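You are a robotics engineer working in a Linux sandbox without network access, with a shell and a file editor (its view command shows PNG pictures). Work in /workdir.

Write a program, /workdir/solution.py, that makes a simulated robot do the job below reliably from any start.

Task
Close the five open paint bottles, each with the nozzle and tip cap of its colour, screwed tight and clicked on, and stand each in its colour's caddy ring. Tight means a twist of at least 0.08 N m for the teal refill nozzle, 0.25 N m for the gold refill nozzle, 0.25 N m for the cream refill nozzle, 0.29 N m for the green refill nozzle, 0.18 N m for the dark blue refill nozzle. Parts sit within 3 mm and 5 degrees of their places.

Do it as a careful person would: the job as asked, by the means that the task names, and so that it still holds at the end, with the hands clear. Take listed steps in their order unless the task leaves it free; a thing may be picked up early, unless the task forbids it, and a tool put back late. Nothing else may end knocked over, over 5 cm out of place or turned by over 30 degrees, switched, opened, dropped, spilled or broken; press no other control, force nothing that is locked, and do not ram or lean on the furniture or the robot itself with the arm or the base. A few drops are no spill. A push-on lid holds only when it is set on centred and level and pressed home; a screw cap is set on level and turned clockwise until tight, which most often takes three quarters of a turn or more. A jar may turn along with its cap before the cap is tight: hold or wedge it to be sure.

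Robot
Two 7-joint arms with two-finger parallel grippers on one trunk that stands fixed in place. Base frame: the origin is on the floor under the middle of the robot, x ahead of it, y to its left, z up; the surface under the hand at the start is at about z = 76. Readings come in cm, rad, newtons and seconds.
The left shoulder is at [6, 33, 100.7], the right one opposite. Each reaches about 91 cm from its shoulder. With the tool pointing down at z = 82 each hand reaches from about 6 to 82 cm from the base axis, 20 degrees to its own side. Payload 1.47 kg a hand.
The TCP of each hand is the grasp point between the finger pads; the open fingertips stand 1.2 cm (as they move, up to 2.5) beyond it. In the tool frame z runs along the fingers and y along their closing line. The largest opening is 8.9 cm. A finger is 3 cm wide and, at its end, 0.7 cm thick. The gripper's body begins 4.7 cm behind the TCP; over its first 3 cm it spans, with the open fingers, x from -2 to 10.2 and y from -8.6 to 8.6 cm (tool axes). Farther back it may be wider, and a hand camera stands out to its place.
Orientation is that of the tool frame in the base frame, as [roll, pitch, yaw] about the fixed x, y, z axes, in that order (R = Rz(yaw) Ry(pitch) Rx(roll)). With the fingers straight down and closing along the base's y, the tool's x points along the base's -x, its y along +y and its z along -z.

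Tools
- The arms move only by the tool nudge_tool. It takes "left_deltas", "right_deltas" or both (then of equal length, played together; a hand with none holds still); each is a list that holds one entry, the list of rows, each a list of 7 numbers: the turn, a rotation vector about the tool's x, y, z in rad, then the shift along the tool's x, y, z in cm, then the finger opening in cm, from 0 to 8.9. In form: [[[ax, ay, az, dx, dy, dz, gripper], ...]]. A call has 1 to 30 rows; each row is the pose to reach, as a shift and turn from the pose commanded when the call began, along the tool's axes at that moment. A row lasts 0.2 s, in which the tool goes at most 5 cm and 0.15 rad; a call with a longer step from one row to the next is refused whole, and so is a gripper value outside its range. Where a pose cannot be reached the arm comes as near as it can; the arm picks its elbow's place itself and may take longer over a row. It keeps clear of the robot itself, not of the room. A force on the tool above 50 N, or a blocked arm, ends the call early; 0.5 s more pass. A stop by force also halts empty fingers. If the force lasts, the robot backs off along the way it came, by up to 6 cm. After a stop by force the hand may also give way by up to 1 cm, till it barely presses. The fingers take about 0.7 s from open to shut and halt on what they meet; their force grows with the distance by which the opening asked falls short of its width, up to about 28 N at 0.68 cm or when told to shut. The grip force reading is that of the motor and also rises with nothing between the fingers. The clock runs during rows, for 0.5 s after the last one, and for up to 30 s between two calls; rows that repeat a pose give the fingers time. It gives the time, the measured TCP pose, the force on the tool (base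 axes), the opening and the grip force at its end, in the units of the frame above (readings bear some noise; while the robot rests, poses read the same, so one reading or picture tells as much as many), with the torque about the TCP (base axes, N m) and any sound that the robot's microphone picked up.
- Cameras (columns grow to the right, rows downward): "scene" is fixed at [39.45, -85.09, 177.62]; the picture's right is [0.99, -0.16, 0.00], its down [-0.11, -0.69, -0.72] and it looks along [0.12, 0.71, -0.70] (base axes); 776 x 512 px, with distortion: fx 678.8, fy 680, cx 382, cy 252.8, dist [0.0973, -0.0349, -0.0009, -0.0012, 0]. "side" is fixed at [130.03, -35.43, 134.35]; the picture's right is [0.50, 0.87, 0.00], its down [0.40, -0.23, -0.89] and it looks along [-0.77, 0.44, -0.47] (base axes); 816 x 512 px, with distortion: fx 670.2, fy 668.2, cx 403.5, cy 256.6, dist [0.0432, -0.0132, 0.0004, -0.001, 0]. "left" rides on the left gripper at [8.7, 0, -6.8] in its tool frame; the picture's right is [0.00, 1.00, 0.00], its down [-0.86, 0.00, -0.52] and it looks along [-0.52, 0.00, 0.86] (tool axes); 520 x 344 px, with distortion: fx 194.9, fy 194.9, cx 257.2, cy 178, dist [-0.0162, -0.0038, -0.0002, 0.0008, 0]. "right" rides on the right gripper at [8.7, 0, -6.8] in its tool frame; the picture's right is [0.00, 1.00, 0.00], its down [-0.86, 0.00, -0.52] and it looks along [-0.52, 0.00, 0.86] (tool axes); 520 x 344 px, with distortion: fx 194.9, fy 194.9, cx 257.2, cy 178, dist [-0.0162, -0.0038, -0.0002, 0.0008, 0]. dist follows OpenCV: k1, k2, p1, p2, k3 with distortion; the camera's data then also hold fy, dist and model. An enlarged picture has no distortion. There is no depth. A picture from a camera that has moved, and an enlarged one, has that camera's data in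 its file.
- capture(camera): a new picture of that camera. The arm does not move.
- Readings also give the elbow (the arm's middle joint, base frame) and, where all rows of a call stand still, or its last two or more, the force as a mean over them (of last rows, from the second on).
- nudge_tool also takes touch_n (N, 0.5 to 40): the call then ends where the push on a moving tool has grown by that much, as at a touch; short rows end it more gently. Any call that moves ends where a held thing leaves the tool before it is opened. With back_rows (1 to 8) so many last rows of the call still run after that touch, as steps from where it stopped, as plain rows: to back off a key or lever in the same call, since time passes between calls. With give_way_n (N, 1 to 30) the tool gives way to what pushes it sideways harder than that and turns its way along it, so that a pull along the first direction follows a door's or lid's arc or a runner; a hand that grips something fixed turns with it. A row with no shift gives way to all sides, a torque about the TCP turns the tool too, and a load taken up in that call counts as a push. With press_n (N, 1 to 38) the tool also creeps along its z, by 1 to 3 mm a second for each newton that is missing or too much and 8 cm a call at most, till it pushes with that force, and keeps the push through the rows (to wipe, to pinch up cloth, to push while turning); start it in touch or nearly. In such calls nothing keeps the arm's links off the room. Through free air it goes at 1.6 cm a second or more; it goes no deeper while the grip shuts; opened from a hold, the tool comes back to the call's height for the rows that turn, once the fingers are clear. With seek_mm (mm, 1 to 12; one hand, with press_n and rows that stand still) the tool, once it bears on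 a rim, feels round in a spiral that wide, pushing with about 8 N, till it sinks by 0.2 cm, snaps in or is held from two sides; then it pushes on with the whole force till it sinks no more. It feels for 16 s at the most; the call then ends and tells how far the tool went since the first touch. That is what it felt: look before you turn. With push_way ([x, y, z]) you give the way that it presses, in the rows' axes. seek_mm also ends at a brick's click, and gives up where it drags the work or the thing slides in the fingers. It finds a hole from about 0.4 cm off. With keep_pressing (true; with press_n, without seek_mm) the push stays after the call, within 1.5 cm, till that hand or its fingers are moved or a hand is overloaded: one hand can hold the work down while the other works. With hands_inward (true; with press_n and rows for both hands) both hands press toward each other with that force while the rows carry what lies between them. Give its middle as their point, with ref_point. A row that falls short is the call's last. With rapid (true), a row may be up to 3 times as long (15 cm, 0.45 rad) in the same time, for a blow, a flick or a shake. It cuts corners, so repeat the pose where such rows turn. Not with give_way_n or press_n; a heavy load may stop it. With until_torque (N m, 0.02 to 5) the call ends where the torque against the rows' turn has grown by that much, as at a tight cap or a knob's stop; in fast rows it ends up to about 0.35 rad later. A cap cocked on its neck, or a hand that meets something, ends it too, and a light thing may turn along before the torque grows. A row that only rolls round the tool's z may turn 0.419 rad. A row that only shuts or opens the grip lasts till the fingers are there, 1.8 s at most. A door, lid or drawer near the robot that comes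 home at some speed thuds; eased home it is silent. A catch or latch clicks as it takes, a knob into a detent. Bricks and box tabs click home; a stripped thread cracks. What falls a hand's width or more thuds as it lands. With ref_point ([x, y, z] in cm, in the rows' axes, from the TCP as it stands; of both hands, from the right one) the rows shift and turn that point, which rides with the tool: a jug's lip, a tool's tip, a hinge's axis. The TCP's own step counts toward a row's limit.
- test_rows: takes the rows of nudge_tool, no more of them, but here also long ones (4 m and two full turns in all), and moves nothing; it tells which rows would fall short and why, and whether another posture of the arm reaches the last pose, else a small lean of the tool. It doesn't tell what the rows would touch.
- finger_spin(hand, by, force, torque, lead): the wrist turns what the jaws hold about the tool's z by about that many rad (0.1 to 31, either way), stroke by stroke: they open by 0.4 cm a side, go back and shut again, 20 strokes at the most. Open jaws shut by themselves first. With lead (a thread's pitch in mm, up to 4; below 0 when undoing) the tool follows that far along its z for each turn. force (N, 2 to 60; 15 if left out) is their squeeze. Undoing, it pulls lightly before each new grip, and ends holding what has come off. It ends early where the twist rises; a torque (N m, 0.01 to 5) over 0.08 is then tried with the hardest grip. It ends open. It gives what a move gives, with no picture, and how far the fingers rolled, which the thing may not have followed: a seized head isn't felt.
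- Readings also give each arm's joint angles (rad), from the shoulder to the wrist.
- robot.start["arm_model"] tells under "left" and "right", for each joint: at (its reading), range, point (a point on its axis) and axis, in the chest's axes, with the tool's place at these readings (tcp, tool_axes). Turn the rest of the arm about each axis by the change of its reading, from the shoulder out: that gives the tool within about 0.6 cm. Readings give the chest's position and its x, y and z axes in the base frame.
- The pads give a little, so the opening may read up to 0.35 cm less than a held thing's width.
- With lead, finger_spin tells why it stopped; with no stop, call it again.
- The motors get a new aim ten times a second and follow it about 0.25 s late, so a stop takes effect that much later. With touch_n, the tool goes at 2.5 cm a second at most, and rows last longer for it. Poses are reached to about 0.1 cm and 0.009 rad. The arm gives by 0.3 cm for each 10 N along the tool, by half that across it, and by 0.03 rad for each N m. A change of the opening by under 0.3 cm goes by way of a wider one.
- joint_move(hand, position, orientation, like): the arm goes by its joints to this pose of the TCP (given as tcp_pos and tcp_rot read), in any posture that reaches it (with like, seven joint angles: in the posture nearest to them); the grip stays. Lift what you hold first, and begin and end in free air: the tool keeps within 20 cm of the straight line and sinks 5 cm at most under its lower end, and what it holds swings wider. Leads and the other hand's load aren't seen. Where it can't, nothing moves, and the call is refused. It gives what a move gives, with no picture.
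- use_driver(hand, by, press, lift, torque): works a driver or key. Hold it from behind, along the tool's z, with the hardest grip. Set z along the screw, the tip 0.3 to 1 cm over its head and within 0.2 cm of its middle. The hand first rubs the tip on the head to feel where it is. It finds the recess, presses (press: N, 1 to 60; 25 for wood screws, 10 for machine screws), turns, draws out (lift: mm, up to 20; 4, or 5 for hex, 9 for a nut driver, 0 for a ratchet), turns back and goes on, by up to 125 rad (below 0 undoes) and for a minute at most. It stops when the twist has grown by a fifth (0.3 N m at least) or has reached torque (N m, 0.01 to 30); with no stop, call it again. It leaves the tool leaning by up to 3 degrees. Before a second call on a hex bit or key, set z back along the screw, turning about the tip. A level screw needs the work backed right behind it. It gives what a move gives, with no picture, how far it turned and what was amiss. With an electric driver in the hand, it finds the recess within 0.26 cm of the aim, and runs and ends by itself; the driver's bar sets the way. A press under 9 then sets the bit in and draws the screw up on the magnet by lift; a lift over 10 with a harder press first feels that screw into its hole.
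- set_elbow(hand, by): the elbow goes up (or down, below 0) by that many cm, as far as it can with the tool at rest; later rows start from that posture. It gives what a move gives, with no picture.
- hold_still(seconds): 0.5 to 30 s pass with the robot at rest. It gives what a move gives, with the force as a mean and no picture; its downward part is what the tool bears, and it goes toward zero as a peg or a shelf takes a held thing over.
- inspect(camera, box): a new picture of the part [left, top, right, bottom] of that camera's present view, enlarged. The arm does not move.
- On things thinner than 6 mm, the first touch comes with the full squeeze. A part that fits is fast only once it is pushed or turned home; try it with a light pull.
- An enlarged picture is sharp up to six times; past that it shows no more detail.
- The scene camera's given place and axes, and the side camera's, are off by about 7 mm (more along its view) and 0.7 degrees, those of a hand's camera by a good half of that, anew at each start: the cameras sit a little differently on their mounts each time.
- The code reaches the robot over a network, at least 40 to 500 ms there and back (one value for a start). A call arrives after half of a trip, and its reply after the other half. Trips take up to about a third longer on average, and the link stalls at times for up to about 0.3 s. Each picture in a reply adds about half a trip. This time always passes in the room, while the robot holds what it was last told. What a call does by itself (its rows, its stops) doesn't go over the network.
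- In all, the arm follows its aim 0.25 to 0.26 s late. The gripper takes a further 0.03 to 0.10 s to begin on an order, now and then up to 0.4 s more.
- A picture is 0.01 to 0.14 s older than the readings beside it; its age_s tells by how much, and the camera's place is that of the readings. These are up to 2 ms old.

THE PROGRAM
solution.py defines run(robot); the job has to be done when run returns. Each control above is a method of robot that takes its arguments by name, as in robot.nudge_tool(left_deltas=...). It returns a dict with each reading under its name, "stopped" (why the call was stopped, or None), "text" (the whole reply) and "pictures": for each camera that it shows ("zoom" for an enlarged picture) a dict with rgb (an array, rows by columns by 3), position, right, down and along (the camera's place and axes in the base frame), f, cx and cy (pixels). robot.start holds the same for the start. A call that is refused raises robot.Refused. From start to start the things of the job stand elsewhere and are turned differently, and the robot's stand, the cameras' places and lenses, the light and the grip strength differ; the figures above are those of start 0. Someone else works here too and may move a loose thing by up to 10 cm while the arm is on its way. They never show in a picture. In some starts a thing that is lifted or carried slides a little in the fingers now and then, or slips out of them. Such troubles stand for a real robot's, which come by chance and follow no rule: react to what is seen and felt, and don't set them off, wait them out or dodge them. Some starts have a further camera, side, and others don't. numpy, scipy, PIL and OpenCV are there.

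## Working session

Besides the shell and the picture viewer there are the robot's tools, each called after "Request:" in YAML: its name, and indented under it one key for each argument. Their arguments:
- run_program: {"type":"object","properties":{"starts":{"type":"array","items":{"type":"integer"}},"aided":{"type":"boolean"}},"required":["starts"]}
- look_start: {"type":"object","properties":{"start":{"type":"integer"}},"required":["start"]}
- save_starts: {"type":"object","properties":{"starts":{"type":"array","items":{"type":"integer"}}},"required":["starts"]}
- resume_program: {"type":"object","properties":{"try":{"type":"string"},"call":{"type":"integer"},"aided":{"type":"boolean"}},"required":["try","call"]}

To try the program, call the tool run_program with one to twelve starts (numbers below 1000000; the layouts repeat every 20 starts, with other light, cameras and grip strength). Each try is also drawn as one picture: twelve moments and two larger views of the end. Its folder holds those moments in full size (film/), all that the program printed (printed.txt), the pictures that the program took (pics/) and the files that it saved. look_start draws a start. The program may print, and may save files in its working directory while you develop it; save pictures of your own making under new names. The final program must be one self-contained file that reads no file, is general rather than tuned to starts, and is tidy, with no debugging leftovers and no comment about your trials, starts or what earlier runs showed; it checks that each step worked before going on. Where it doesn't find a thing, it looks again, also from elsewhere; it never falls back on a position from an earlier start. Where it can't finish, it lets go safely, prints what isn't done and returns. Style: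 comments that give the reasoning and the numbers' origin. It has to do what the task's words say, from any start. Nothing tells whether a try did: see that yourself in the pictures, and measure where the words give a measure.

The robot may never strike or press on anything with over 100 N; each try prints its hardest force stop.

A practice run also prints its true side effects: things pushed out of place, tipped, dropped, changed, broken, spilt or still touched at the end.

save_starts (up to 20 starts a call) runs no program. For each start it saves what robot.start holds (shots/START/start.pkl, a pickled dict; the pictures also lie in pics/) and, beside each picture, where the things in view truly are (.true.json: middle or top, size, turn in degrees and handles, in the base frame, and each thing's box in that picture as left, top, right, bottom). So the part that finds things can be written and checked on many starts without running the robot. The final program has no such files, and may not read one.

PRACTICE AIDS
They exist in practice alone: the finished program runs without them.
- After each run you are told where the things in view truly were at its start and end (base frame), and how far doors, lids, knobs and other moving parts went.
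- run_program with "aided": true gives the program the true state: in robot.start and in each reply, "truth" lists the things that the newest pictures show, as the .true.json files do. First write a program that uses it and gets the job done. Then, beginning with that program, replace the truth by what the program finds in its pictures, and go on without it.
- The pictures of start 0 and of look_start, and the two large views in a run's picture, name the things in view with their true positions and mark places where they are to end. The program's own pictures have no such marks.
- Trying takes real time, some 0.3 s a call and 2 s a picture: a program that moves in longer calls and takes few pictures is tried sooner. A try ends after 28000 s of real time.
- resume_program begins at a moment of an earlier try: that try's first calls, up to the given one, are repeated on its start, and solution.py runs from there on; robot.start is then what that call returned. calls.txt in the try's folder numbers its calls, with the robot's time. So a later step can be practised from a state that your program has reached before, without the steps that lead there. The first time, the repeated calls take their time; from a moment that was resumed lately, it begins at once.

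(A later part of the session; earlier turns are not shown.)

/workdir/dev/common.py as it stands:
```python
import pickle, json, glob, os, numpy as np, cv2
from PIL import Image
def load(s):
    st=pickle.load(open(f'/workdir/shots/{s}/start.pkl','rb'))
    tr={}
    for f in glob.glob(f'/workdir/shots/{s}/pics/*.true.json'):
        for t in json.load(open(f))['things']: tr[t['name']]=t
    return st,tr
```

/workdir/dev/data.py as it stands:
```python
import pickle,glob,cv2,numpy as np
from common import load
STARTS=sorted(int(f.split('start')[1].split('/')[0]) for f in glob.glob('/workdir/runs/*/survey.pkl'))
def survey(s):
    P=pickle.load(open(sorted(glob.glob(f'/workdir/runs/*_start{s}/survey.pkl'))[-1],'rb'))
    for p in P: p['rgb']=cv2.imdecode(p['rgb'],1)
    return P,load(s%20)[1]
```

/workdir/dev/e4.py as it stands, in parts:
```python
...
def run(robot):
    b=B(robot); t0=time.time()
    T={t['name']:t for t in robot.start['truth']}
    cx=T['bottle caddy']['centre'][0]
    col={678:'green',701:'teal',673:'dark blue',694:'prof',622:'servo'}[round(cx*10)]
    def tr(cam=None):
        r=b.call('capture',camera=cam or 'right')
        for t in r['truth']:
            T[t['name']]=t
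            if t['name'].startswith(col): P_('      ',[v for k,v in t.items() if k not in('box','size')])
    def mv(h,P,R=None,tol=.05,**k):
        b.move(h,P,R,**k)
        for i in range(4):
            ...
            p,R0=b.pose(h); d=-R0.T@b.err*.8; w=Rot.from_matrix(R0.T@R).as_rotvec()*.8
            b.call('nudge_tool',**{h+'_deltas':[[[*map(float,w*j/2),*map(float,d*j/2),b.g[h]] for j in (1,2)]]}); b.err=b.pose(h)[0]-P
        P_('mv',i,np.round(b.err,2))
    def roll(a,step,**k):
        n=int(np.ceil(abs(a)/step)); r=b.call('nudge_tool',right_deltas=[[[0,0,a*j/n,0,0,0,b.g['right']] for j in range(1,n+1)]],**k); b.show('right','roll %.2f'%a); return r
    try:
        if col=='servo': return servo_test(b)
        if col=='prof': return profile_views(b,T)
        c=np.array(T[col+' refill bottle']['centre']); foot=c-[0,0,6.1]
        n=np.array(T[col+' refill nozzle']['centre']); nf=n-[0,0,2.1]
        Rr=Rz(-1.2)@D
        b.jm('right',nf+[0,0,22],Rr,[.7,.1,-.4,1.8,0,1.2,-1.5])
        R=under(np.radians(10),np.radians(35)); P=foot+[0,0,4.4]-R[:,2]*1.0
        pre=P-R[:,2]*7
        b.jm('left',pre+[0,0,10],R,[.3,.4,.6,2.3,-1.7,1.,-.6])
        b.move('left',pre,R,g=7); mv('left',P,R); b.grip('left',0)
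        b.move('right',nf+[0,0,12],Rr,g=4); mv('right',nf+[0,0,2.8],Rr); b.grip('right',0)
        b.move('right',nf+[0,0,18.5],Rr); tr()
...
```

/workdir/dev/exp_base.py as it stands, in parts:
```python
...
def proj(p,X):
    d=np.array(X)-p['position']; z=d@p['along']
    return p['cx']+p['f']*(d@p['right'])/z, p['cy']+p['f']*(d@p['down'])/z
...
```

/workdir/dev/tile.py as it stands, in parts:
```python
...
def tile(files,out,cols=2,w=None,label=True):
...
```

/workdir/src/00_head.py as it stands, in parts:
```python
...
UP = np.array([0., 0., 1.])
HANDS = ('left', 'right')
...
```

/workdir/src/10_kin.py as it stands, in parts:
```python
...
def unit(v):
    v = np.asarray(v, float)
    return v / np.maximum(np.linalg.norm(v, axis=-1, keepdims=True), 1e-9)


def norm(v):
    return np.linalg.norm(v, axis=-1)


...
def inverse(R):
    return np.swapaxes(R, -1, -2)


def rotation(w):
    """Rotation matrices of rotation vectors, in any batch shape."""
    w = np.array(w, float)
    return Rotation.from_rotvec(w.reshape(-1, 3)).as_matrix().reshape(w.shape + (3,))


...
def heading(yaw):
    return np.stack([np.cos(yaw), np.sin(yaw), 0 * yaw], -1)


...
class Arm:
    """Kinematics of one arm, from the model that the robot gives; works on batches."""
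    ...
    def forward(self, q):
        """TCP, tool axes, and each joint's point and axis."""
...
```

View /workdir/v/a.png

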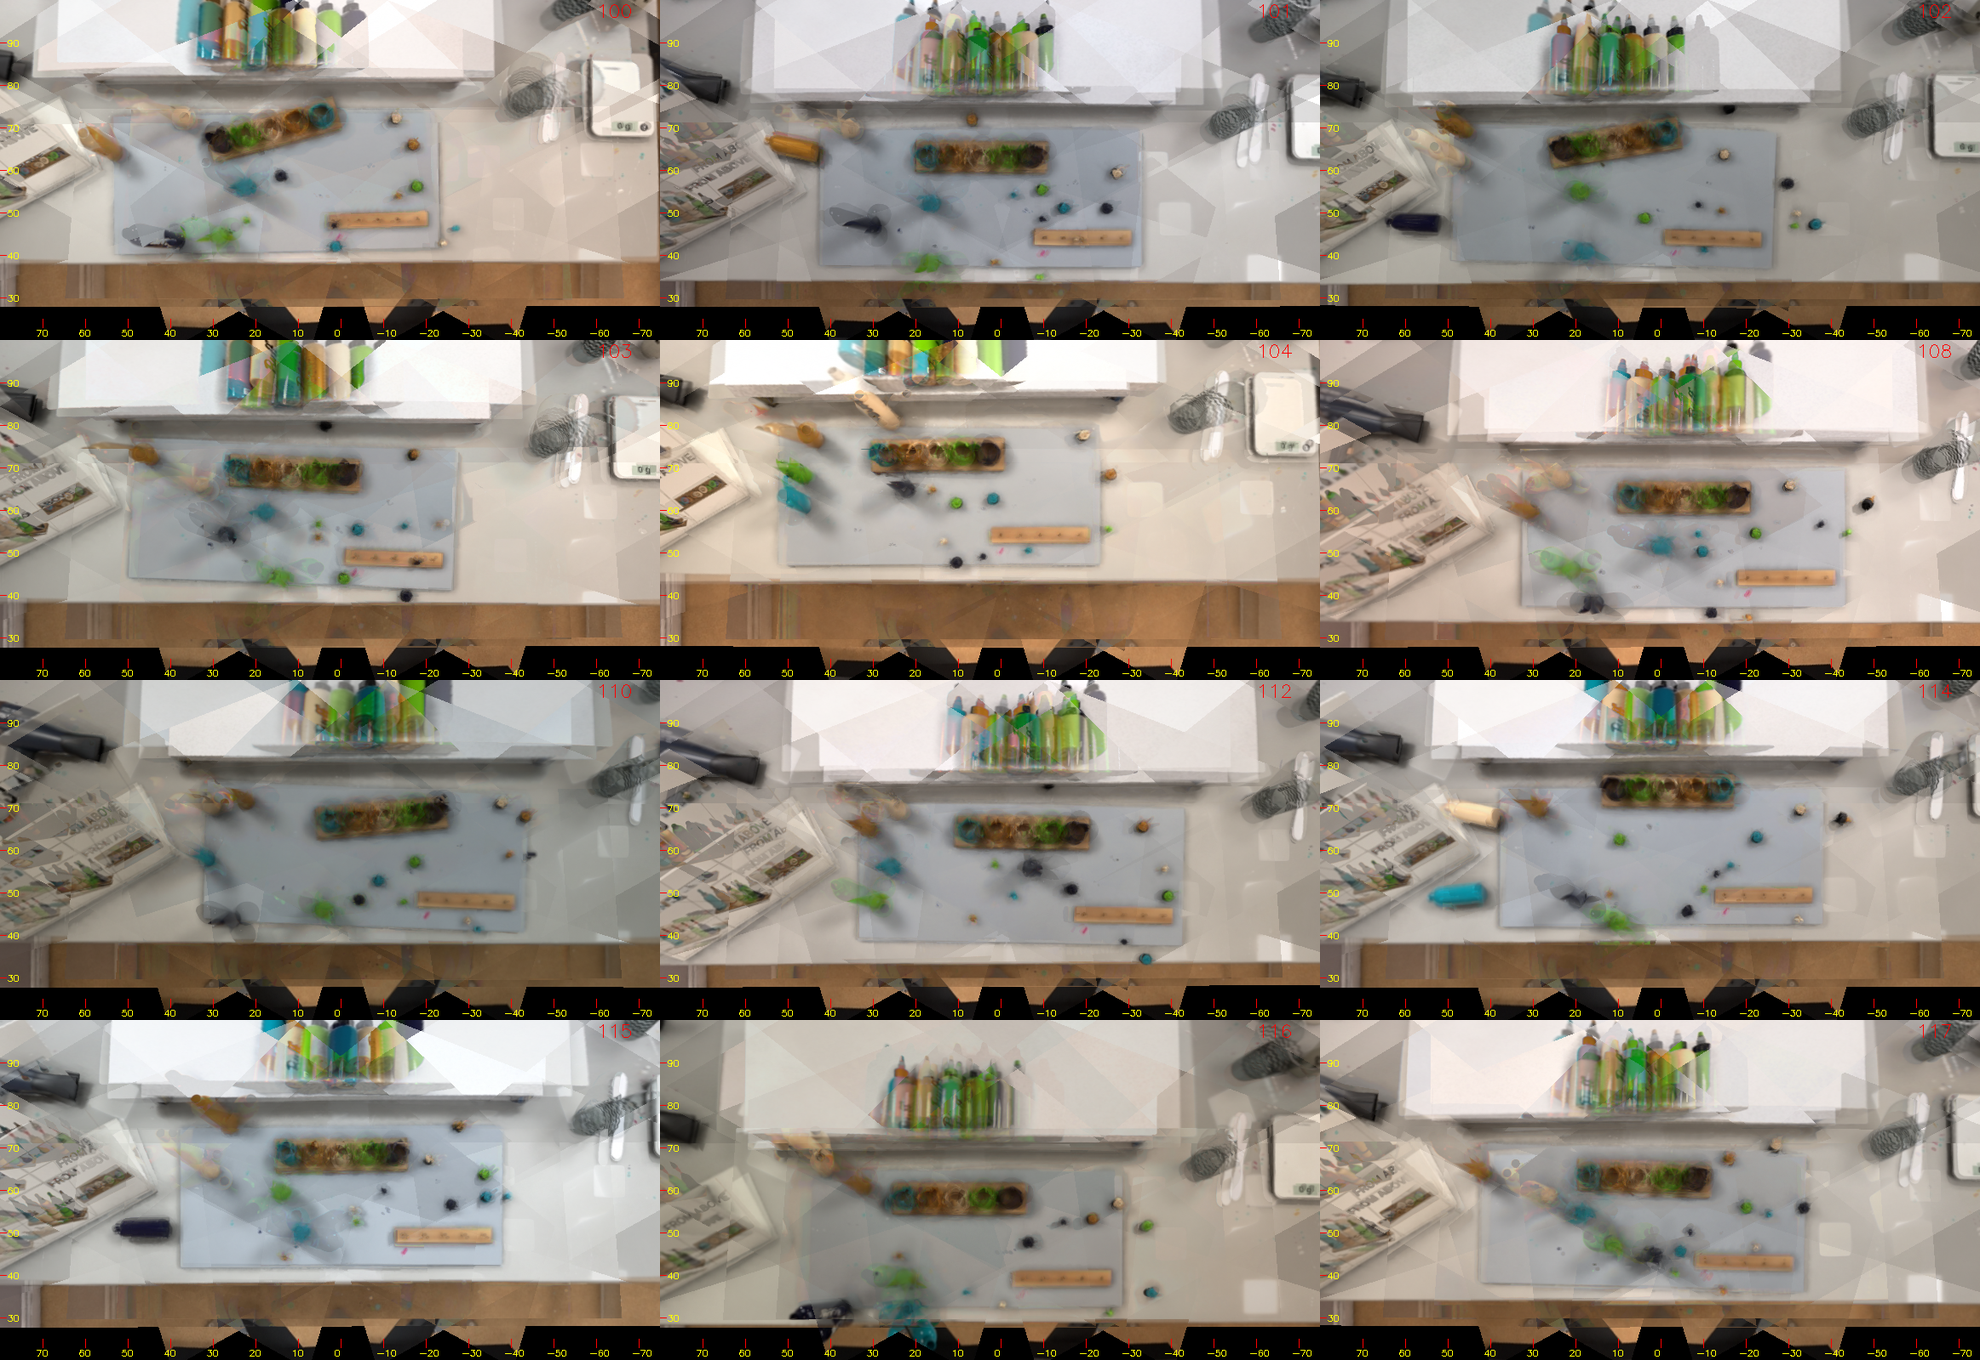

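```bash
cd /workdir; cat > /tmp/a.py <<'E'
import sys; sys.path.insert(0,'dev')
from data import *; from tile import tile; from ortho import proj
np.set_printoptions(precision=2,suppress=True,linewidth=150)
from collections import defaultdict
D=defaultdict(list)
COL=['teal','gold','cream','green','dark blue']
def feat(rgb):
    L=np.log(rgb.astype(np.float32)+10); return np.stack([L[...,0]-L[...,1],L[...,2]-L[...,1],L.mean(-1)],-1)
G=[]
for s in STARTS:
    P,tr=survey(s); c=np.array(tr['bottle caddy']['centre']); a=np.radians(tr['bottle caddy']['yaw'])
    for p in P:
        if not p['zoom']: continue
        F=feat(p['rgb']); f=F[::4,::4].reshape(-1,3)
        g=f[(np.abs(f[:,:2]).max(1)<.2)&(f[:,2]>4.2)]
        ref=np.median(g,0); G.append(np.r_[s,ref])
        def add(k,X):
            u,v=proj(p,X)
            if 3<u<516 and 3<v<343: D[k].append(F[int(v+.5),int(u+.5)]-ref)
        for k,col in enumerate(COL):
            t=tr[col+' refill bottle']
            for dz in (-3,0,2):
              if t['tilt']<3: add(col+' bottle',np.array(t['centre'])+[0,0,dz])
            add(col+' cap',np.array(tr[col+' tip cap']['centre'])+[0,0,.3])
            t=tr[col+' refill nozzle']
            if t['tilt']<3: add(col+' stem',np.array(t['centre']))
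        add('wood caddy',c+[0,0,-1]+np.array([np.cos(a),np.sin(a),0])*15+np.array([-np.sin(a),np.cos(a),0])*3*np.sign(np.sin(a)))
G=np.array(G)
for s in STARTS: g=G[G[:,0]==s]; print(s,g[:,1:].mean(0),g[:,1:].std(0))
for k,v in sorted(D.items()):
    v=np.array(v); print(f'{k:18}',len(v),np.median(v,0),np.percentile(v,16,0),np.percentile(v,84,0))
# scatter of pixels
im=np.zeros((900,900,3),np.uint8)
for s in STARTS:
    P,tr=survey(s)
    for p in P:
        if not p['zoom']: continue
        F=feat(p['rgb']); f=F[::4,::4].reshape(-1,3); ref=np.median(f[(np.abs(f[:,:2]).max(1)<.2)&(f[:,2]>4.2)],0)
        f=f-ref; rgb=p['rgb'][::4,::4].reshape(-1,3)
        x=np.clip((f[:,0]+2)*300,0,899).astype(int); y=np.clip((1-f[:,1])*300,0,899).astype(int); im[y,x]=rgb
for a in np.arange(-2,1,.5): cv2.putText(im,str(a),(int((a+2)*300),890),0,.5,(255,255,255)); cv2.putText(im,str(a+.5),(2,int((1-a-.5)*300)),0,.5,(255,255,255))
tile([im],'v/a.png',1)
E
python /tmp/a.py
```

```text
100 [ 0.03 -0.02  5.09] [0.04 0.03 0.11]
101 [-0.    0.02  5.09] [0.02 0.03 0.15]
102 [ 0.   -0.01  5.03] [0.02 0.03 0.16]
103 [ 0.01 -0.02  5.07] [0.03 0.03 0.12]
104 [ 0.05 -0.06  5.11] [0.02 0.03 0.11]
108 [ 0.05 -0.03  5.13] [0.03 0.03 0.13]
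110 [-0.02 -0.02  4.94] [0.03 0.03 0.15]
112 [ 0.03 -0.02  5.09] [0.02 0.03 0.14]
114 [ 0.02 -0.    5.08] [0.02 0.03 0.09]
115 [-0.03  0.02  5.14] [0.02 0.03 0.11]
116 [ 0.03 -0.06  5.1 ] [0.03 0.03 0.21]
117 [ 0.03 -0.03  5.1 ] [0.02 0.03 0.14]
cream bottle       176 [ 0.17 -0.23 -0.07] [ 0.14 -0.26 -0.36] [ 0.2  -0.19  0.13]
cream cap          70 [ 0.14 -0.22  0.21] [ 0.08 -0.24 -0.27] [ 0.17 -0.18  0.28]
cream stem         68 [ 0.17 -0.24 -0.13] [ 0.14 -0.28 -0.27] [ 0.2  -0.19  0.01]
dark blue bottle   153 [ 0.04  0.26 -1.58] [-0.01  0.11 -1.93] [ 0.12  0.56 -1.2 ]
dark blue cap      88 [ 0.02  0.22 -1.24] [-0.02  0.08 -1.51] [ 0.06  0.29 -0.81]
dark blue stem     70 [ 0.02  0.2  -1.52] [-0.03  0.09 -1.89] [ 0.06  0.34 -0.92]
gold bottle        150 [ 0.37 -0.84 -0.75] [ 0.31 -1.05 -0.91] [ 0.42 -0.55 -0.62]
gold cap           76 [ 0.37 -0.69 -0.35] [ 0.32 -0.86 -0.72] [ 0.41 -0.49 -0.18]
gold stem          77 [ 0.41 -0.87 -0.79] [ 0.33 -1.04 -1.  ] [ 0.44 -0.59 -0.44]
green bottle       186 [-0.46 -1.59 -0.88] [-0.51 -2.19 -1.16] [-0.41 -1.01 -0.7 ]
green cap          75 [-0.43 -1.25 -0.66] [-0.47 -1.6  -0.96] [-0.36 -0.88 -0.36]
green stem         91 [-0.48 -1.46 -0.86] [-0.52 -1.82 -1.12] [-0.4  -1.09 -0.57]
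teal bottle        171 [-1.38  0.08 -0.79] [-1.82  0.06 -0.96] [-0.87  0.1  -0.64]
teal cap           83 [-1.05  0.08 -0.5 ] [-1.31  0.07 -0.87] [-0.76  0.12 -0.34]
teal stem          75 [-1.21  0.09 -0.81] [-1.53  0.07 -1.09] [-0.92  0.12 -0.57]
wood caddy         111 [ 0.23 -0.32 -0.31] [ 0.18 -0.37 -0.46] [ 0.27 -0.19 -0.2 ]
```

View /workdir/v/a.png

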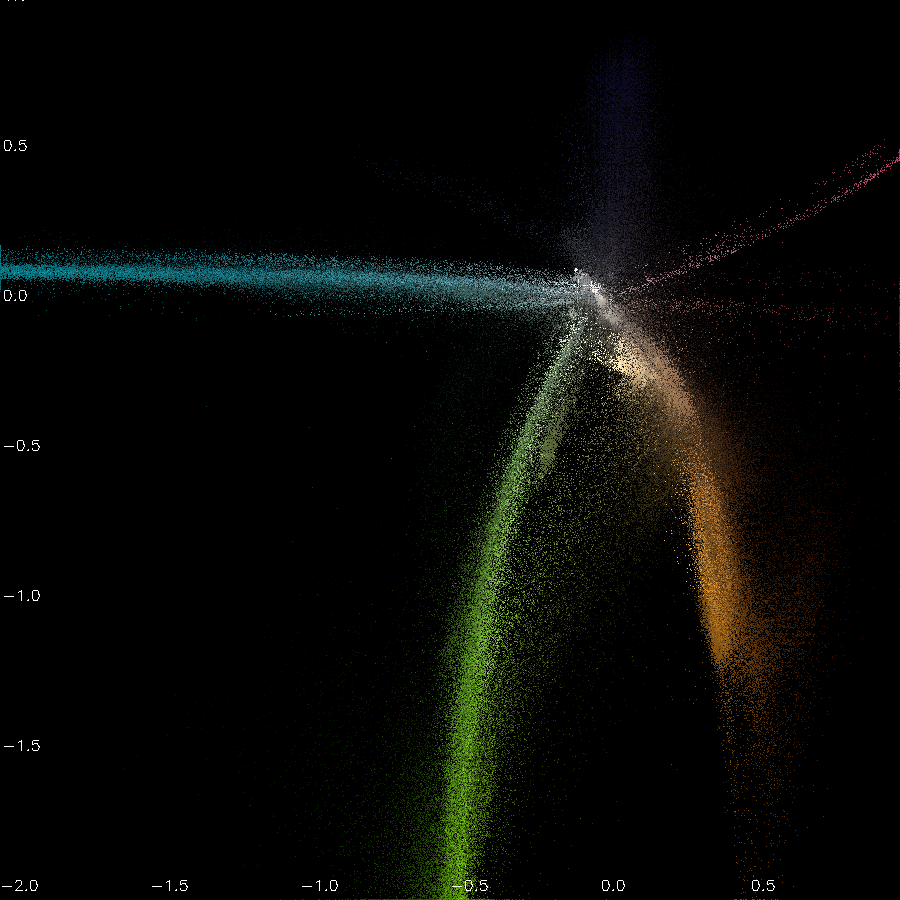

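```bash
cd /workdir; cat > src/20_things.py <<'E'
# ---------------------------------------------------------------- things and the robot's body

class Shape:
    """A solid of revolution, given by its outline (radius, height) from the bottom centre on.

    The first `black` segments are black, the others have the thing's colour. `marks` are heights
    on the axis where that colour is seen from above; `lying` is the axis's tilt when it lies.
    """
    CELL, RIM = .02, 1.

    def __init__(self, outline, marks, lying=90, black=0):
        self.outline = V = np.array(outline, float)
        self.radius, self.height = V.max(0)
        self.marks, self.lying, self.black = np.array(marks), np.radians(lying), black
        along = np.diff(V, axis=0)
        self.normals = N = unit(along[:, ::-1] * [1, -1])
        circles, sides = [], []
        for j in range(1, len(N)):
            if N[j - 1, 0] * N[j, 1] > N[j - 1, 1] * N[j, 0]:
                count = int(2 * np.pi * V[j, 0] / (.1 + .14 * V[j, 0]))
                circles += [(j, 2 * np.pi * (k + .5) / count) for k in range(count)]
            if N[j, 0] > .1:
                count = int(np.ceil(norm(along[j]) / (.1 + .14 * V[j, 0])))
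                sides += [(j, (k + .5) / count, sign) for k in range(count) for sign in (-1, 1)]
        self.circles, self.sides = np.array(circles).T, np.array(sides).T
        filled = np.zeros((int((self.height + 2 * self.RIM) / self.CELL),
                           int((self.radius + self.RIM) / self.CELL)), np.uint8)
        cv2.fillPoly(filled, [np.int32(np.round((V + [0, self.RIM]) / self.CELL))], 1)
        self.field = self.CELL * (ndimage.distance_transform_edt(1 - filled)
                                  - ndimage.distance_transform_edt(filled))

    def distance(self, r, h):
        """Signed distance from the surface."""
        rows, columns = self.field.shape
        i, j = (h + self.RIM) / self.CELL, r / self.CELL
        ci, cj = np.clip(i, 0, rows - 1), np.minimum(j, columns - 1)
        return self.field[np.int32(ci + .5), np.int32(cj + .5)] + self.CELL * np.hypot(i - ci, j - cj)

    def contour(self, eye):
        """Edges seen from `eye`, which lies in the x-z plane: points, outward directions, blackness."""
        V, N = self.outline, self.normals
        j, angle = self.circles[0].astype(int), self.circles[1]
        out = heading(angle)
        X = out * V[j, :1] + UP * V[j, 1:]
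        below, above = (out * N[k, :1] + UP * N[k, 1:] for k in (j - 1, j))
        seen_below, seen_above = (np.sum(n * (eye - X), 1) > 0 for n in (below, above))
        border = seen_below & seen_above & (j == self.black)
        across = unit(np.cross(np.cross(UP, out), X - eye))
        outward = np.where(border[:, None], out, below + above)
        across *= np.sign(np.sum(across * outward, 1))[:, None]
        keep = border | (seen_below != seen_above)
        black = np.where(seen_above, j, j - 1) < self.black

        k, part, sign = self.sides[0].astype(int), self.sides[1], self.sides[2]
        r, h = (V[k] + part[:, None] * (V[k + 1] - V[k])).T
        cos = (r - N[k, 1] / N[k, 0] * (eye[2] - h)) / max(eye[0], 1e-6)
        out, grazed = heading(sign * np.arccos(np.clip(cos, -1, 1))), np.abs(cos) < 1
        return (np.r_[X[keep], (out * r[:, None] + UP * h[:, None])[grazed]],
                np.r_[across[keep], (out * N[k, :1] + UP * N[k, 1:])[grazed]],
                np.r_[black[keep], (k < self.black)[grazed]])


# Outlines in cm, measured on enlarged side views of the parts.
SHAPES = {
    'bottle': Shape([(0, 0), (2.05, 0), (2.2, .15), (2.2, 9.2), (2.03, 10.05), (1.73, 10.58), (1.34, 10.96),
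                     (.93, 11.05), (.93, 12.2), (.79, 12.2), (.79, 11), (0, 11)], marks=[1.5, 3, 4.5, 6, 7.5]),
    'nozzle': Shape([(0, 0), (1.28, 0), (1.28, 1.13), (1.24, 1.43), (1.07, 1.53), (.59, 1.55), (.59, 2.57),
                     (.345, 2.6), (.175, 4.2), (0, 4.2)], marks=[1.9, 2.2, 2.5], lying=111, black=4),
    'cap': Shape([(0, 0), (.63, 0), (.63, 2.), (.47, 2.2), (0, 2.2)], marks=[.7, 1.1, 1.5]),
    'ring': Shape([(2.4, 0), (2.8, 0), (2.8, 3.2), (2.45, 3.2), (2.4, 0)], marks=[]),
}


class Thing:
    """A part with whatever sits on it. Its pose is in the base frame, or in the tool frame while held."""

    def __init__(self, kind, colour, foot, axis=UP):
        self.kind, self.colour, self.shape = kind, colour, SHAPES[kind]
        self.foot, self.axis = np.array(foot, float), unit(axis)
        self.parts = {kind: 0.}
        self.hand = None

    def __str__(self):
        return f'{self.colour} {self.kind}'

    def at(self, h):
        return self.foot + np.multiply.outer(h, self.axis)

    @property
    def height(self):
        return max(h + SHAPES[kind].height for kind, h in self.parts.items())

    @property
    def middle(self):
        return self.at(self.shape.height / 2)

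    @property
    def tilt(self):
        return np.degrees(np.arccos(np.clip(self.axis[2], -1, 1)))

    def copy(self, foot=None, axis=None):
        twin = Thing(self.kind, self.colour, self.foot if foot is None else foot,
                     self.axis if axis is None else axis)
        twin.parts, twin.hand = dict(self.parts), self.hand
        return twin

    def distance(self, X):
        X = X - self.foot
        h = X @ self.axis
        r = np.sqrt(np.maximum(np.sum(X * X, -1) - h * h, 0))
        return np.min([SHAPES[kind].distance(r, h - base) for kind, base in self.parts.items()], 0)

    def balls(self):
        """Spheres (x, y, z, radius) that fill the thing."""
        rows = [(*self.at(base + h), r) for kind, base in self.parts.items() for h, r in BALLS[kind]]
        return np.array(rows)

    def contour(self, eye):
        """The edges that `eye` sees of the thing itself: points, outward directions, blackness."""
        toward = eye - self.foot
        out = unit(toward - (toward @ self.axis) * self.axis + 1e-6 * np.cross(self.axis, [.6, .8, 0]))
        frame = np.array([out, np.cross(self.axis, out), self.axis])
        pieces = []
        for kind, base in self.parts.items():
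            X, across, black = SHAPES[kind].contour(frame @ toward - base * UP)
            pieces.append((X @ frame + self.at(base), across @ frame, black))
        X, across, black = (np.concatenate(a) for a in zip(*pieces))
        steps = np.geomspace(.1, self.height, 22)[:, None, None]
        seen = self.distance(X + .03 * across + steps * unit(eye - X)).min(0) > -.025
        return X[seen], across[seen], black[seen]


BALLS = {'bottle': [(2.2, 2.2), (4.4, 2.2), (6.6, 2.2), (8.8, 2.2), (11.3, .95)],
         'nozzle': [(.9, 1.2), (2.1, .6), (3.2, .3), (4., .2)],
         'cap': [(.6, .63), (1.6, .63)],
         'ring': [(1., 2.6)]}


def fingertip(gap):
    """How far the tips stand beyond the TCP: the fingers swing on links 5 cm long."""
    return -2.5 + np.sqrt(25 - (gap / 2 - 1) ** 2)


def gripper_balls(gap):
    """Spheres that cover the gripper, in the tool frame; the first PAD_BALLS are the two pads."""
    tip, y = fingertip(gap), gap / 2
    pads = [(x, y + .35, tip - z, .36) for x in (-1.25, -.42, .42, 1.25) for z in (.35, 1.1, 1.9, 2.8, 3.7)]
    pads += [(x, y + w, tip - .05, .05) for x in (-1.55, 1.55) for w in (.05, .65)]
    pivot = np.array([0, y + 1, tip - 4.6])
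    knuckle = np.array([0, np.interp(gap, [0, 2.5, 5.5, 8.9], [4.6, 5.8, 7., 8.]),
                        np.interp(gap, [0, 2.5, 5.5, 8.9], [-4.4, -4.9, -5.8, -7.2])])
    links = [(x, y + .8, tip - z, .58) for x in (-.3, .3) for z in (1.35, 2.3, 3.3)]
    links += [(x, *(pivot + s * ([0, 1.3, -5.5] - pivot))[1:], .65) for x in (-.8, .8) for s in (0, .35, .7)]
    links += [(*(pivot + s * (knuckle - pivot)), .85) for s in (.33, .66, 1)]
    links += [(*(knuckle + s * ([0, 4, -8.5] - knuckle)), .9) for s in (.33, .66)]
    links += [(.5, 2.7, -7.1, 2.6), (.5, 2.5, -10.2, 3), (0, 1.2, -13.3, 3.7),
              (-4.1, .5, -9.4, 1.7), (-4.1, .5, -11, 1.7)]
    body = [(.5, 0, -7.1, 2.6), (0, 0, -16, 4), (0, 0, -19, 4.2), (5, 0, -11.4, 1.4), (7, 0, -10, 1.3), (9.3, 0, -8.1, 1.9)]
    pads, links, mirror = np.array(pads), np.array(links), [1, -1, 1, 1]
    return np.r_[pads, pads * mirror, links, links * mirror, body]


PAD_BALLS = 48


def carried(balls, p, R):
    """Spheres given in a tool frame, at a batch of tool poses."""
    centres = p[..., None, :] + balls[..., :3] @ inverse(R)
    return np.concatenate([centres, balls[..., 3:] + 0 * centres[..., :1]], -1)


def arm_balls(arm, q):
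    """Spheres that cover the arm's links; the joint housings bulge along the joints' axes."""
    _, _, P, A = arm.forward(q)
    shoulder, upper, elbow, wrist, flange = (P[..., i, :] for i in (0, 2, 3, 4, 6))
    forearm = wrist + A[..., 4, :] * np.sum((elbow - wrist) * A[..., 4, :], -1, keepdims=True)
    balls = [(wrist + s * A[..., 5, :], 5) for s in (-4, 4)] + [(flange, 5), (flange + (wrist - flange) / 2, 5)]
    balls += [(wrist + s * (forearm - wrist), 5.5) for s in (.2, .4, .6, .8)]
    balls += [(elbow + s * A[..., 3, :], 6) for s in (-4, 4)]
    balls += [(shoulder + s * (upper - shoulder), 6.5) for s in (.8, .45, 0)]
    return np.stack([np.concatenate([c, r + 0 * c[..., :1]], -1) for c, r in balls], -2)


def hidden(eye, X, balls):
    """Whether a sphere lies between the eye and each point."""
    rays, centres = X - eye[..., None, :], balls[..., :3] - eye[..., None, :]
    length = norm(rays)[..., None]
    along = (rays / length) @ inverse(centres)
    room = (balls[..., 3] ** 2 - np.sum(centres ** 2, -1))[..., None, :]
    return ((along ** 2 + room > 0) & (along > 0) & (along < length) & (room < 0)).any(-1)
E
cat > src/30_vision.py <<'E'
# ---------------------------------------------------------------- measuring in pictures

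def ramp(x, low, high):
    return np.clip((x - low) / (high - low), 0, 1)


def tones(rgb):
    """Log red/green, log blue/green and log brightness; the offset tames noise in the dark."""
    L = np.log(rgb + 10)
    return np.stack([L[..., 0] - L[..., 1], L[..., 2] - L[..., 1], L.mean(-1)], -1)


def likeness(colour, tone):
    """0 to 1: how well tones, taken relative to the grey table, match a colour. Shade and gloss move
    a colour along a ray from grey, so each test is a wedge round that ray."""
    red, blue, light = tone[..., 0], tone[..., 1], tone[..., 2]
    if colour == 'teal':
        return ramp(-red, .2, .5) * ramp(np.abs(blue - .08), .4, .2)
    if colour == 'green':
        return ramp(-blue, .2, .5) * ramp(-red, .06, .22)
    if colour == 'gold':
        return ramp(-blue, .33, .55) * ramp(red, .12, .25) * ramp(-blue - 1.3 * red, -.04, .14)
    if colour == 'cream':
        return ramp(-blue, .09, .17) * ramp(-blue, .42, .3) * ramp(red, -.02, .05) * ramp(red + .1 * light, .27, .2)
    dark = ramp(-light, .5, 1.) * ramp(red, -.35, -.15)
    return dark * (ramp(blue, -.05, .12) if colour == 'dark blue' else ramp(blue, -.45, -.2))


class View:
    """An undistorted picture of a hand's camera, with the robot's state when it was taken."""

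    def __init__(self, picture, hand, mount, tools, body):
        self.rgb = cv2.GaussianBlur(np.ascontiguousarray(picture['rgb']), (0, 0), .6)
        self.origin = np.array(picture['position'], float)
        self.axes = Rotation.from_matrix(np.array([picture[k] for k in ('right', 'down', 'along')]).T).as_matrix()
        self.f, self.centre = picture['f'], np.array([picture['cx'], picture['cy']])
        self.size = np.array(self.rgb.shape[1::-1])
        self.hand, self.mount, self.tools, self.body = hand, mount, tools, body
        # Exposure and white balance change from picture to picture; table and mat are the grey card.
        tone = tones(np.float32(self.rgb[::5, ::5])).reshape(-1, 3)
        self.grey = np.float32([0, 0, 5.05])
        for width in (.3, .15):
            grey = tone[(np.abs(tone - self.grey) < [width, width, .8]).all(1)]
            if len(grey) > 200:
                self.grey = np.median(grey, 0)

    def camera(self):
        """The camera's place and axes, corrected by what is known of its mount."""
        return self.origin + self.axes @ self.mount[:3], self.axes @ rotation(self.mount[3:])

    def pixels(self, X):
        eye, axes = self.camera()
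        X = (X - eye) @ axes
        return self.centre + self.f * X[..., :2] / np.maximum(X[..., 2:], .01)

    def shows(self, X, balls=np.zeros((0, 4))):
        uv = self.pixels(X)
        return ((uv > 2) & (uv < self.size - 3)).all(-1) & ~hidden(self.camera()[0], X, np.r_[self.body, balls])

    def sample(self, uv, image=None):
        image = np.float32(self.rgb) if image is None else image
        return cv2.remap(image, np.float32(uv), None, cv2.INTER_LINEAR, borderMode=cv2.BORDER_REPLICATE)

    def match(self, colour, rgb):
        return likeness(colour, tones(rgb) - self.grey)

    def place(self, thing):
        """The thing in the base frame at the time of the picture, and the axes its pose is given in."""
        p, R = self.tools[thing.hand] if thing.hand else (np.zeros(3), np.eye(3))
        return thing.copy(p + R @ thing.foot, R @ thing.axis), R


class Edges:
    """What one view says about a thing: along each normal of its expected contour, where edges are."""

    def __init__(self, thing, view, reach, others):
        thing, frame = view.place(thing)
        eye, axes = view.camera()
        self.view, self.count = view, 0
        if not (np.abs(view.pixels(thing.at([0, thing.height / 2, thing.height])) / view.size - .5) < .6).all(1).any():
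            return
        X, across, black = thing.contour(eye)
        seen = view.shows(X + .05 * across, others)
        X, across, black = X[seen], across[seen], black[seen]
        self.count, self.share = len(X), seen.mean()
        if not self.count:
            return
        local, normal = (X - eye) @ axes, across @ axes
        gain = view.f / local[:, 2:] / norm(normal[:, :2])[:, None]
        self.scale = view.f / local[:, 2].mean()
        # Pixels along the normal for each cm and rad that the thing, or the camera on its mount, moves.
        self.by_thing = gain * np.c_[across @ frame, np.cross(X - thing.middle, across) @ frame]
        self.by_mount = -gain * np.c_[normal, np.cross(local, normal)]
        span = int(reach * self.scale) + 7
        self.offsets = np.arange(-span, span + 1.)
        uv = view.pixels(X)[:, None] + self.offsets[:, None] * unit(normal[:, None, :2])
        rgb = view.sample(uv)
        inside = np.where(black[:, None], view.match('black', rgb), view.match(thing.colour, rgb))
        # Shadows change brightness alone, so a change of hue counts threefold.
        change = np.gradient(rgb, axis=1)
        slope = norm(3 * change - 2 * change.mean(-1, keepdims=True)) + 1e-3
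        peak = (slope / ndimage.maximum_filter1d(slope, 5, axis=1)) ** 4
        within = ndimage.maximum_filter1d(inside, 5, axis=1, origin=2)
        beyond = ndimage.minimum_filter1d(inside, 4, axis=1, origin=-2)
        self.strength = peak * slope ** 2 / (slope ** 2 + 12 ** 2) * (.1 + .9 * within * (1 - .85 * beyond))

    def nearest(self, expected, width):
        """The edge near the expected offset on each normal, and how far to trust it."""
        width = np.hypot(width * self.scale, 1.1)
        weight = self.strength * np.exp(-.5 * ((self.offsets - expected[:, None]) / width) ** 2)
        total = weight.sum(1) + 1e-6
        return weight @ self.offsets / total, total / (total + .4)

    def agreement(self):
        """0 to 1: the share of the contour that has a fitting edge within a millimetre or so."""
        near = np.abs(self.offsets) <= 1.1 + .06 * self.scale
        return self.strength[:, near].max(1).mean()


def fit(things, views, reach, doubt, others=np.zeros((0, 4)), mounts=()):
    """Move things, and the mounts of the given hands' cameras, till contours and pictures agree.

    `reach` is how far off (cm) the contours may be at first. `doubt` holds the prior's standard
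    deviations for the shift (cm) and the turn (rad), along the axes the things' poses are given in.
    """
    slot = {hand: 6 * (len(things) + i) for i, hand in enumerate(mounts)}
    prior = 1 / np.r_[np.tile(doubt, len(things)), np.tile(MOUNT_DOUBT, len(slot))] ** 2
    total = np.zeros(len(prior))
    for hand, i in slot.items():
        total[i:i + 6] = mounts[hand]
    for reach in (reach, reach / 2.5, reach / 6):
        rows = []
        for i, thing in enumerate(things):
            for view in views:
                edges = Edges(thing, view, reach, others)
                if edges.count > 5:
                    index, J = np.arange(6) + 6 * i, edges.by_thing
                    if view.hand in slot:
                        index, J = np.r_[index, np.arange(6) + slot[view.hand]], np.c_[J, edges.by_mount]
                    rows.append((edges, index, J))
        step = np.zeros(len(prior))
        for width in reach * np.array([.6, .5, .4, .3, .2, .15]):
            H, g = np.diag(prior), -prior * total
            for edges, index, J in rows:
                offset, trust = edges.nearest(J @ step[index], width)
                # Neighbouring edge points err together: 1.5 px each, and 0.4 mm for the outline itself.
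                weighted = J.T * trust / (1.5 ** 2 + (.04 * edges.scale) ** 2)
                H[np.ix_(index, index)] += weighted @ J
                g[index] += weighted @ offset
            step = np.linalg.solve(H, g)
        total += step
        for thing, change in zip(things, step.reshape(-1, 6)):
            middle, thing.axis = thing.middle + change[:3], rotation(change[3:]) @ thing.axis
            thing.foot = middle - thing.axis * thing.shape.height / 2
        for hand, i in slot.items():
            mounts[hand][:] = total[i:i + 6]


MOUNT_DOUBT = np.array([.4, .4, .6, .007, .007, .007])


def rate(thing, views, others=np.zeros((0, 4))):
    """How well contour and colour are borne out (0 to 1), and how many views' worth of it is in sight."""
    scores, shares = [], []
    for view in views:
        edges = Edges(thing, view, 0, others)
        if edges.count > 5 and edges.share > .25:
            marks = view.place(thing)[0].at(thing.shape.marks)
            marks = marks[view.shows(marks, others)]
            colour = view.match(thing.colour, view.sample(view.pixels(marks)[None])).mean() if len(marks) else .8
            scores.append(edges.agreement() * (.3 + .7 * min(1, 1.3 * colour)))
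            shares.append(edges.share)
    return (np.average(scores, weights=shares), sum(shares)) if shares else (0., 0.)
E
cat > dev/env.py <<'E'
import sys,glob,time; sys.path.insert(0,'/workdir/dev')
from data import *; from tile import tile
for _f in sorted(glob.glob('/workdir/src/*.py')): exec(compile(open(_f).read(),_f,'exec'))
np.set_printoptions(precision=2,suppress=True,linewidth=170)
COL=['teal','gold','cream','green','dark blue']
TN={'bottle':' refill bottle','nozzle':' refill nozzle','cap':' tip cap'}
def mkviews(s,zoom=True):
    P,tr=survey(s); st=load(s%20)[0]; arms={h:Arm(st,h) for h in HANDS}; mounts={h:np.zeros(6) for h in HANDS}; V=[]
    for p in P:
        if zoom is not None and p['zoom']!=zoom: continue
        r=p['state']; tools={h:(np.array(r[h+'_tcp_pos']),Rotation.from_euler('xyz',r[h+'_tcp_rot']).as_matrix()) for h in HANDS}
        body=np.concatenate([np.r_[carried(gripper_balls(r[h+'_finger_gap']),*tools[h]),arm_balls(arms[h],r[h+'_joint angles'])] for h in HANDS])
        V.append(View(p,p['hand'],mounts[p['hand']],tools,body))
    return V,mounts,tr
def draw(view,things,z=3,crop=None,others=np.zeros((0,4)),balls=False):
    im=cv2.resize(view.rgb,None,fx=z,fy=z,interpolation=cv2.INTER_CUBIC); eye=view.camera()[0]
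    if balls:
        for b in view.body:
            d=(b[:3]-eye)@view.camera()[1][:,2]
            if d>b[3]+.5:
                uv=(view.pixels(b[:3])+.5)*z
                if np.abs(uv).max()<5000: cv2.circle(im,tuple(np.int32(uv).tolist()),int(b[3]*view.f/d*z),(0,255,255),1)
    for t in things:
        t=view.place(t)[0]; X,a,b=t.contour(eye); ok=view.shows(X+.05*a,others)
        for x,o,bb in zip((view.pixels(X)+.5)*z,ok,b):
            if np.abs(x).max()<5000: cv2.circle(im,tuple(np.int32(x).tolist()),1,((255,0,255) if bb else (255,0,0)) if o else (0,0,255),-1)
    if crop:
        t=view.place(things[0])[0]; c=(view.pixels(t.middle)+.5)*z
        im=cv2.getRectSubPix(im,(crop,crop),tuple(map(float,c)))
    return im
def truething(tr,c,k):
    t=tr[c+TN[k]]; return Thing(k,c,np.array(t['centre'])-UP*SHAPES[k].height/2),t['tilt']
E
cat > /tmp/a.py <<'E'
exec(open('/workdir/dev/env.py').read())
for s in STARTS:
    V,mounts,tr=mkviews(s)
    cd=tr['bottle caddy']; T=[];C=[]
    for k,c in enumerate(COL):
        T.append(Thing('ring',c,np.array(cd['centre'])*[1,1,0]+[0,0,78]+heading(np.radians(cd['yaw']))*6*(k-2)))
        for kind in TN:
            t,tilt=truething(tr,c,kind)
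            if tilt<2: T.append(t)
    C=np.array([t.foot for t in T]); t0=time.time()
    big=[t for t in T if t.kind in('ring','bottle')]
    fit(big,V,1.2,[1,1,1,.001,.001,.001],mounts=mounts)
    fit(T,V,.5,[1,1,1,.001,.001,.001],mounts=mounts)
    E=np.array([t.foot for t in T])-C; K=np.array([t.kind for t in T])
    print(s,round(time.time()-t0,1),*[f'{k} {E[K==k].mean(0)} {E[K==k].std(0)}' for k in ('ring','bottle','nozzle','cap')])
    print('     ',mounts['left']*[1,1,1,57,57,57],mounts['right']*[1,1,1,57,57,57],*[f'{k} {np.array([rate(t,V)[0] for t in T if t.kind==k])}' for k in ('ring','bottle','nozzle','cap')])
    if s==101: tile([draw(V[i],T,2) for i in (1,7,12,14)],'v/a.png',2)
E
python /tmp/a.py
```

```text
100 3.0 ring [ 0.06 -0.15  0.01] [0.01 0.04 0.05] bottle [ 0.01 -0.07  0.05] [0.03 0.04 0.08] nozzle [-0.01 -0.1   0.14] [0.02 0.03 0.01] cap [-0.   -0.11  0.08] [0.03 0.02 0.03]
      [ 0.24  0.09 -0.2   0.19  0.48  0.08] [ 0.24 -0.08 -0.33 -0.36 -0.05  0.03] ring [0.77 0.69 0.57 0.7  0.51] bottle [0.51 0.33 0.52 0.53 0.38] nozzle [0.47 0.57 0.59 0.59 0.63] cap [0.96 0.81 0.82 0.96 0.84]
101 2.9 ring [-0.17  0.05  0.37] [0.01 0.03 0.08] bottle [-0.25  0.08  0.44] [0.07 0.04 0.08] nozzle [-0.19  0.01  0.51] [0.04 0.02 0.03] cap [-0.29  0.12  0.33] [0.14 0.19 0.28]
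      [ 0.03  0.49 -0.63 -0.34 -0.43 -0.31] [-0.17  0.3  -1.23 -0.16  0.18  0.01] ring [0.77 0.68 0.67 0.79 0.62] bottle [0.53 0.49 0.59 0.43] nozzle [0.58 0.58 0.6  0.59 0.59] cap [0.92 0.92 0.5  0.97 0.86]
102 2.8 ring [-0.13 -0.15  0.24] [0.04 0.02 0.05] bottle [-0.15 -0.16  0.28] [0.05 0.02 0.1 ] nozzle [-0.08 -0.19  0.39] [0.03 0.03 0.04] cap [-0.11 -0.19  0.29] [0.02 0.02 0.02]
      [-0.32  0.3  -0.83  0.07 -0.05  0.46] [ 0.35  0.35 -0.49 -0.11 -0.27 -0.21] ring [0.78 0.72 0.63 0.74 0.52] bottle [0.46 0.37 0.52 0.55] nozzle [0.53 0.54 0.57 0.58] cap [0.92 0.84 0.77 0.93 0.85]
103 2.8 ring [-0.07  0.02  0.23] [0.02 0.04 0.04] bottle [-0.16  0.    0.26] [0.07 0.03 0.06] nozzle [-0.14 -0.03  0.35] [0.06 0.03 0.03] cap [-0.11 -0.06  0.29] [0.03 0.03 0.03]
      [-0.11  0.25  0.4   0.01  0.26 -0.08] [-0.15  0.12 -0.21  0.43  0.37 -0.01] ring [0.72 0.69 0.66 0.79 0.64] bottle [0.51 0.43 0.57 0.49 0.44] nozzle [0.59 0.64 0.54 0.59] cap [0.94 0.85 0.81 0.94 0.7 ]
104 2.7 ring [-0.05  0.05  0.27] [0.02 0.04 0.05] bottle [-0.11  0.11  0.28] [0.01 0.02 0.03] nozzle [-0.14  0.01  0.41] [0.03 0.03 0.02] cap [-0.15  0.02  0.34] [0.02 0.03 0.03]
      [-0.06  0.37 -1.4  -0.17 -0.26 -0.15] [-0.56  0.31 -0.07 -0.03  0.26 -0.14] ring [0.68 0.56 0.58 0.78 0.65] bottle [0.58 0.49 0.55 0.41] nozzle [0.6  0.61 0.68 0.56 0.61] cap [0.96 0.82 0.85 0.95 0.89]
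108 3.0 ring [-0.04 -0.08  0.18] [0.02 0.01 0.04] bottle [-0.13 -0.05  0.19] [0.06 0.02 0.08] nozzle [-0.05 -0.08  0.29] [0.02 0.02 0.04] cap [-0.09 -0.06  0.17] [0.08 0.03 0.21]
      [-0.24  0.15 -0.19 -0.23  0.11 -0.36] [-0.33  0.23 -0.48  0.12 -0.09  0.2 ] ring [0.8  0.7  0.66 0.77 0.55] bottle [0.48 0.39 0.63 0.53 0.47] nozzle [0.59 0.57 0.6  0.7 ] cap [0.86 0.96 0.83 0.87 0.84]
110 2.8 ring [-0.2  -0.01  0.33] [0.04 0.03 0.02] bottle [-0.24  0.03  0.36] [0.06 0.04 0.06] nozzle [-0.2  -0.07  0.45] [0.02 0.03 0.02] cap [-0.23 -0.1   0.4 ] [0.04 0.04 0.05]
      [-0.47  0.34 -0.19 -0.03  0.01 -0.21] [-0.33  0.17 -0.64  0.05  0.4   0.02] ring [0.79 0.65 0.61 0.76 0.5 ] bottle [0.51 0.39 0.55 0.49 0.37] nozzle [0.52 0.53 0.53 0.56 0.46] cap [0.88 0.8  0.83 0.93]
112 3.5 ring [-0.03 -0.05  0.19] [0.01 0.02 0.05] bottle [-0.06  0.03  0.17] [0.04 0.06 0.06] nozzle [-0.06 -0.17  0.31] [0.07 0.08 0.09] cap [-0.04 -0.08  0.27] [0.04 0.06 0.03]
      [0.15 0.14 0.01 0.04 0.37 0.48] [-0.1   0.14 -0.1   0.1   0.17  0.15] ring [0.82 0.7  0.66 0.74 0.54] bottle [0.55 0.39 0.62 0.54 0.38] nozzle [0.72 0.51 0.54 0.56] cap [0.94 0.9  0.84 0.95 0.81]
114 2.5 ring [-0.1  -0.06  0.33] [0.08 0.03 0.03] bottle [-0.23 -0.02  0.38] [0.02 0.   0.03] nozzle [-0.2  -0.07  0.44] [0.02 0.02 0.03] cap [-0.22 -0.08  0.42] [0.01 0.02 0.02]
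      [-0.15  0.13 -0.48  0.02  0.09 -0.17] [-0.29  0.65 -0.69 -0.2   0.24 -0.01] ring [0.74 0.67 0.55 0.75 0.54] bottle [0.32 0.52 0.41] nozzle [0.62 0.56 0.56 0.61] cap [0.91 0.85 0.87 0.96 0.84]
115 2.7 ring [-0.08 -0.07  0.21] [0.01 0.01 0.03] bottle [-0.13 -0.05  0.21] [0.03 0.01 0.01] nozzle [-0.07 -0.11  0.37] [0.02 0.   0.03] cap [-0.09 -0.1   0.3 ] [0.02 0.02 0.03]
      [-0.27  0.04  0.31  0.34  0.13  0.  ] [-0.15  0.5  -0.    0.01  0.34 -0.17] ring [0.79 0.71 0.6  0.78 0.6 ] bottle [0.49 0.52 0.58] nozzle [0.6  0.64 0.62 0.54 0.61] cap [0.92 0.84 0.83 0.96 0.84]
116 2.3 ring [-0.21 -0.1   0.33] [0.02 0.02 0.08] bottle [-0.55 -0.12 -0.07] [0.37 0.62 0.72] nozzle [-0.19 -0.17  0.49] [0.01 0.02 0.03] cap [-0.14 -0.08  0.23] [0.12 0.07 0.2 ]
      [ 0.04  0.35 -0.04  0.22  0.24 -0.01] [-0.45  0.77 -1.03  0.22  0.28 -0.13] ring [0.75 0.61 0.62 0.78 0.54] bottle [0.   0.37 0.51 0.27] nozzle [0.54 0.47 0.52 0.52 0.54] cap [0.94 0.86 0.   0.   0.81]
117 2.7 ring [-0.03  0.09  0.19] [0.03 0.02 0.09] bottle [-0.01  0.08  0.22] [0.05 0.04 0.05] nozzle [-0.02  0.09  0.33] [0.05 0.03 0.04] cap [-0.    0.07  0.21] [0.04 0.03 0.02]
      [ 0.48  0.67  0.06 -0.15 -0.31 -0.06] [-0.18  0.03 -0.55  0.23 -0.05  0.14] ring [0.72 0.67 0.66 0.78 0.55] bottle [0.5  0.38 0.59 0.45 0.39] nozzle [0.4  0.53 0.57 0.58] cap [0.89 0.87 0.86 0.94 0.86]
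```

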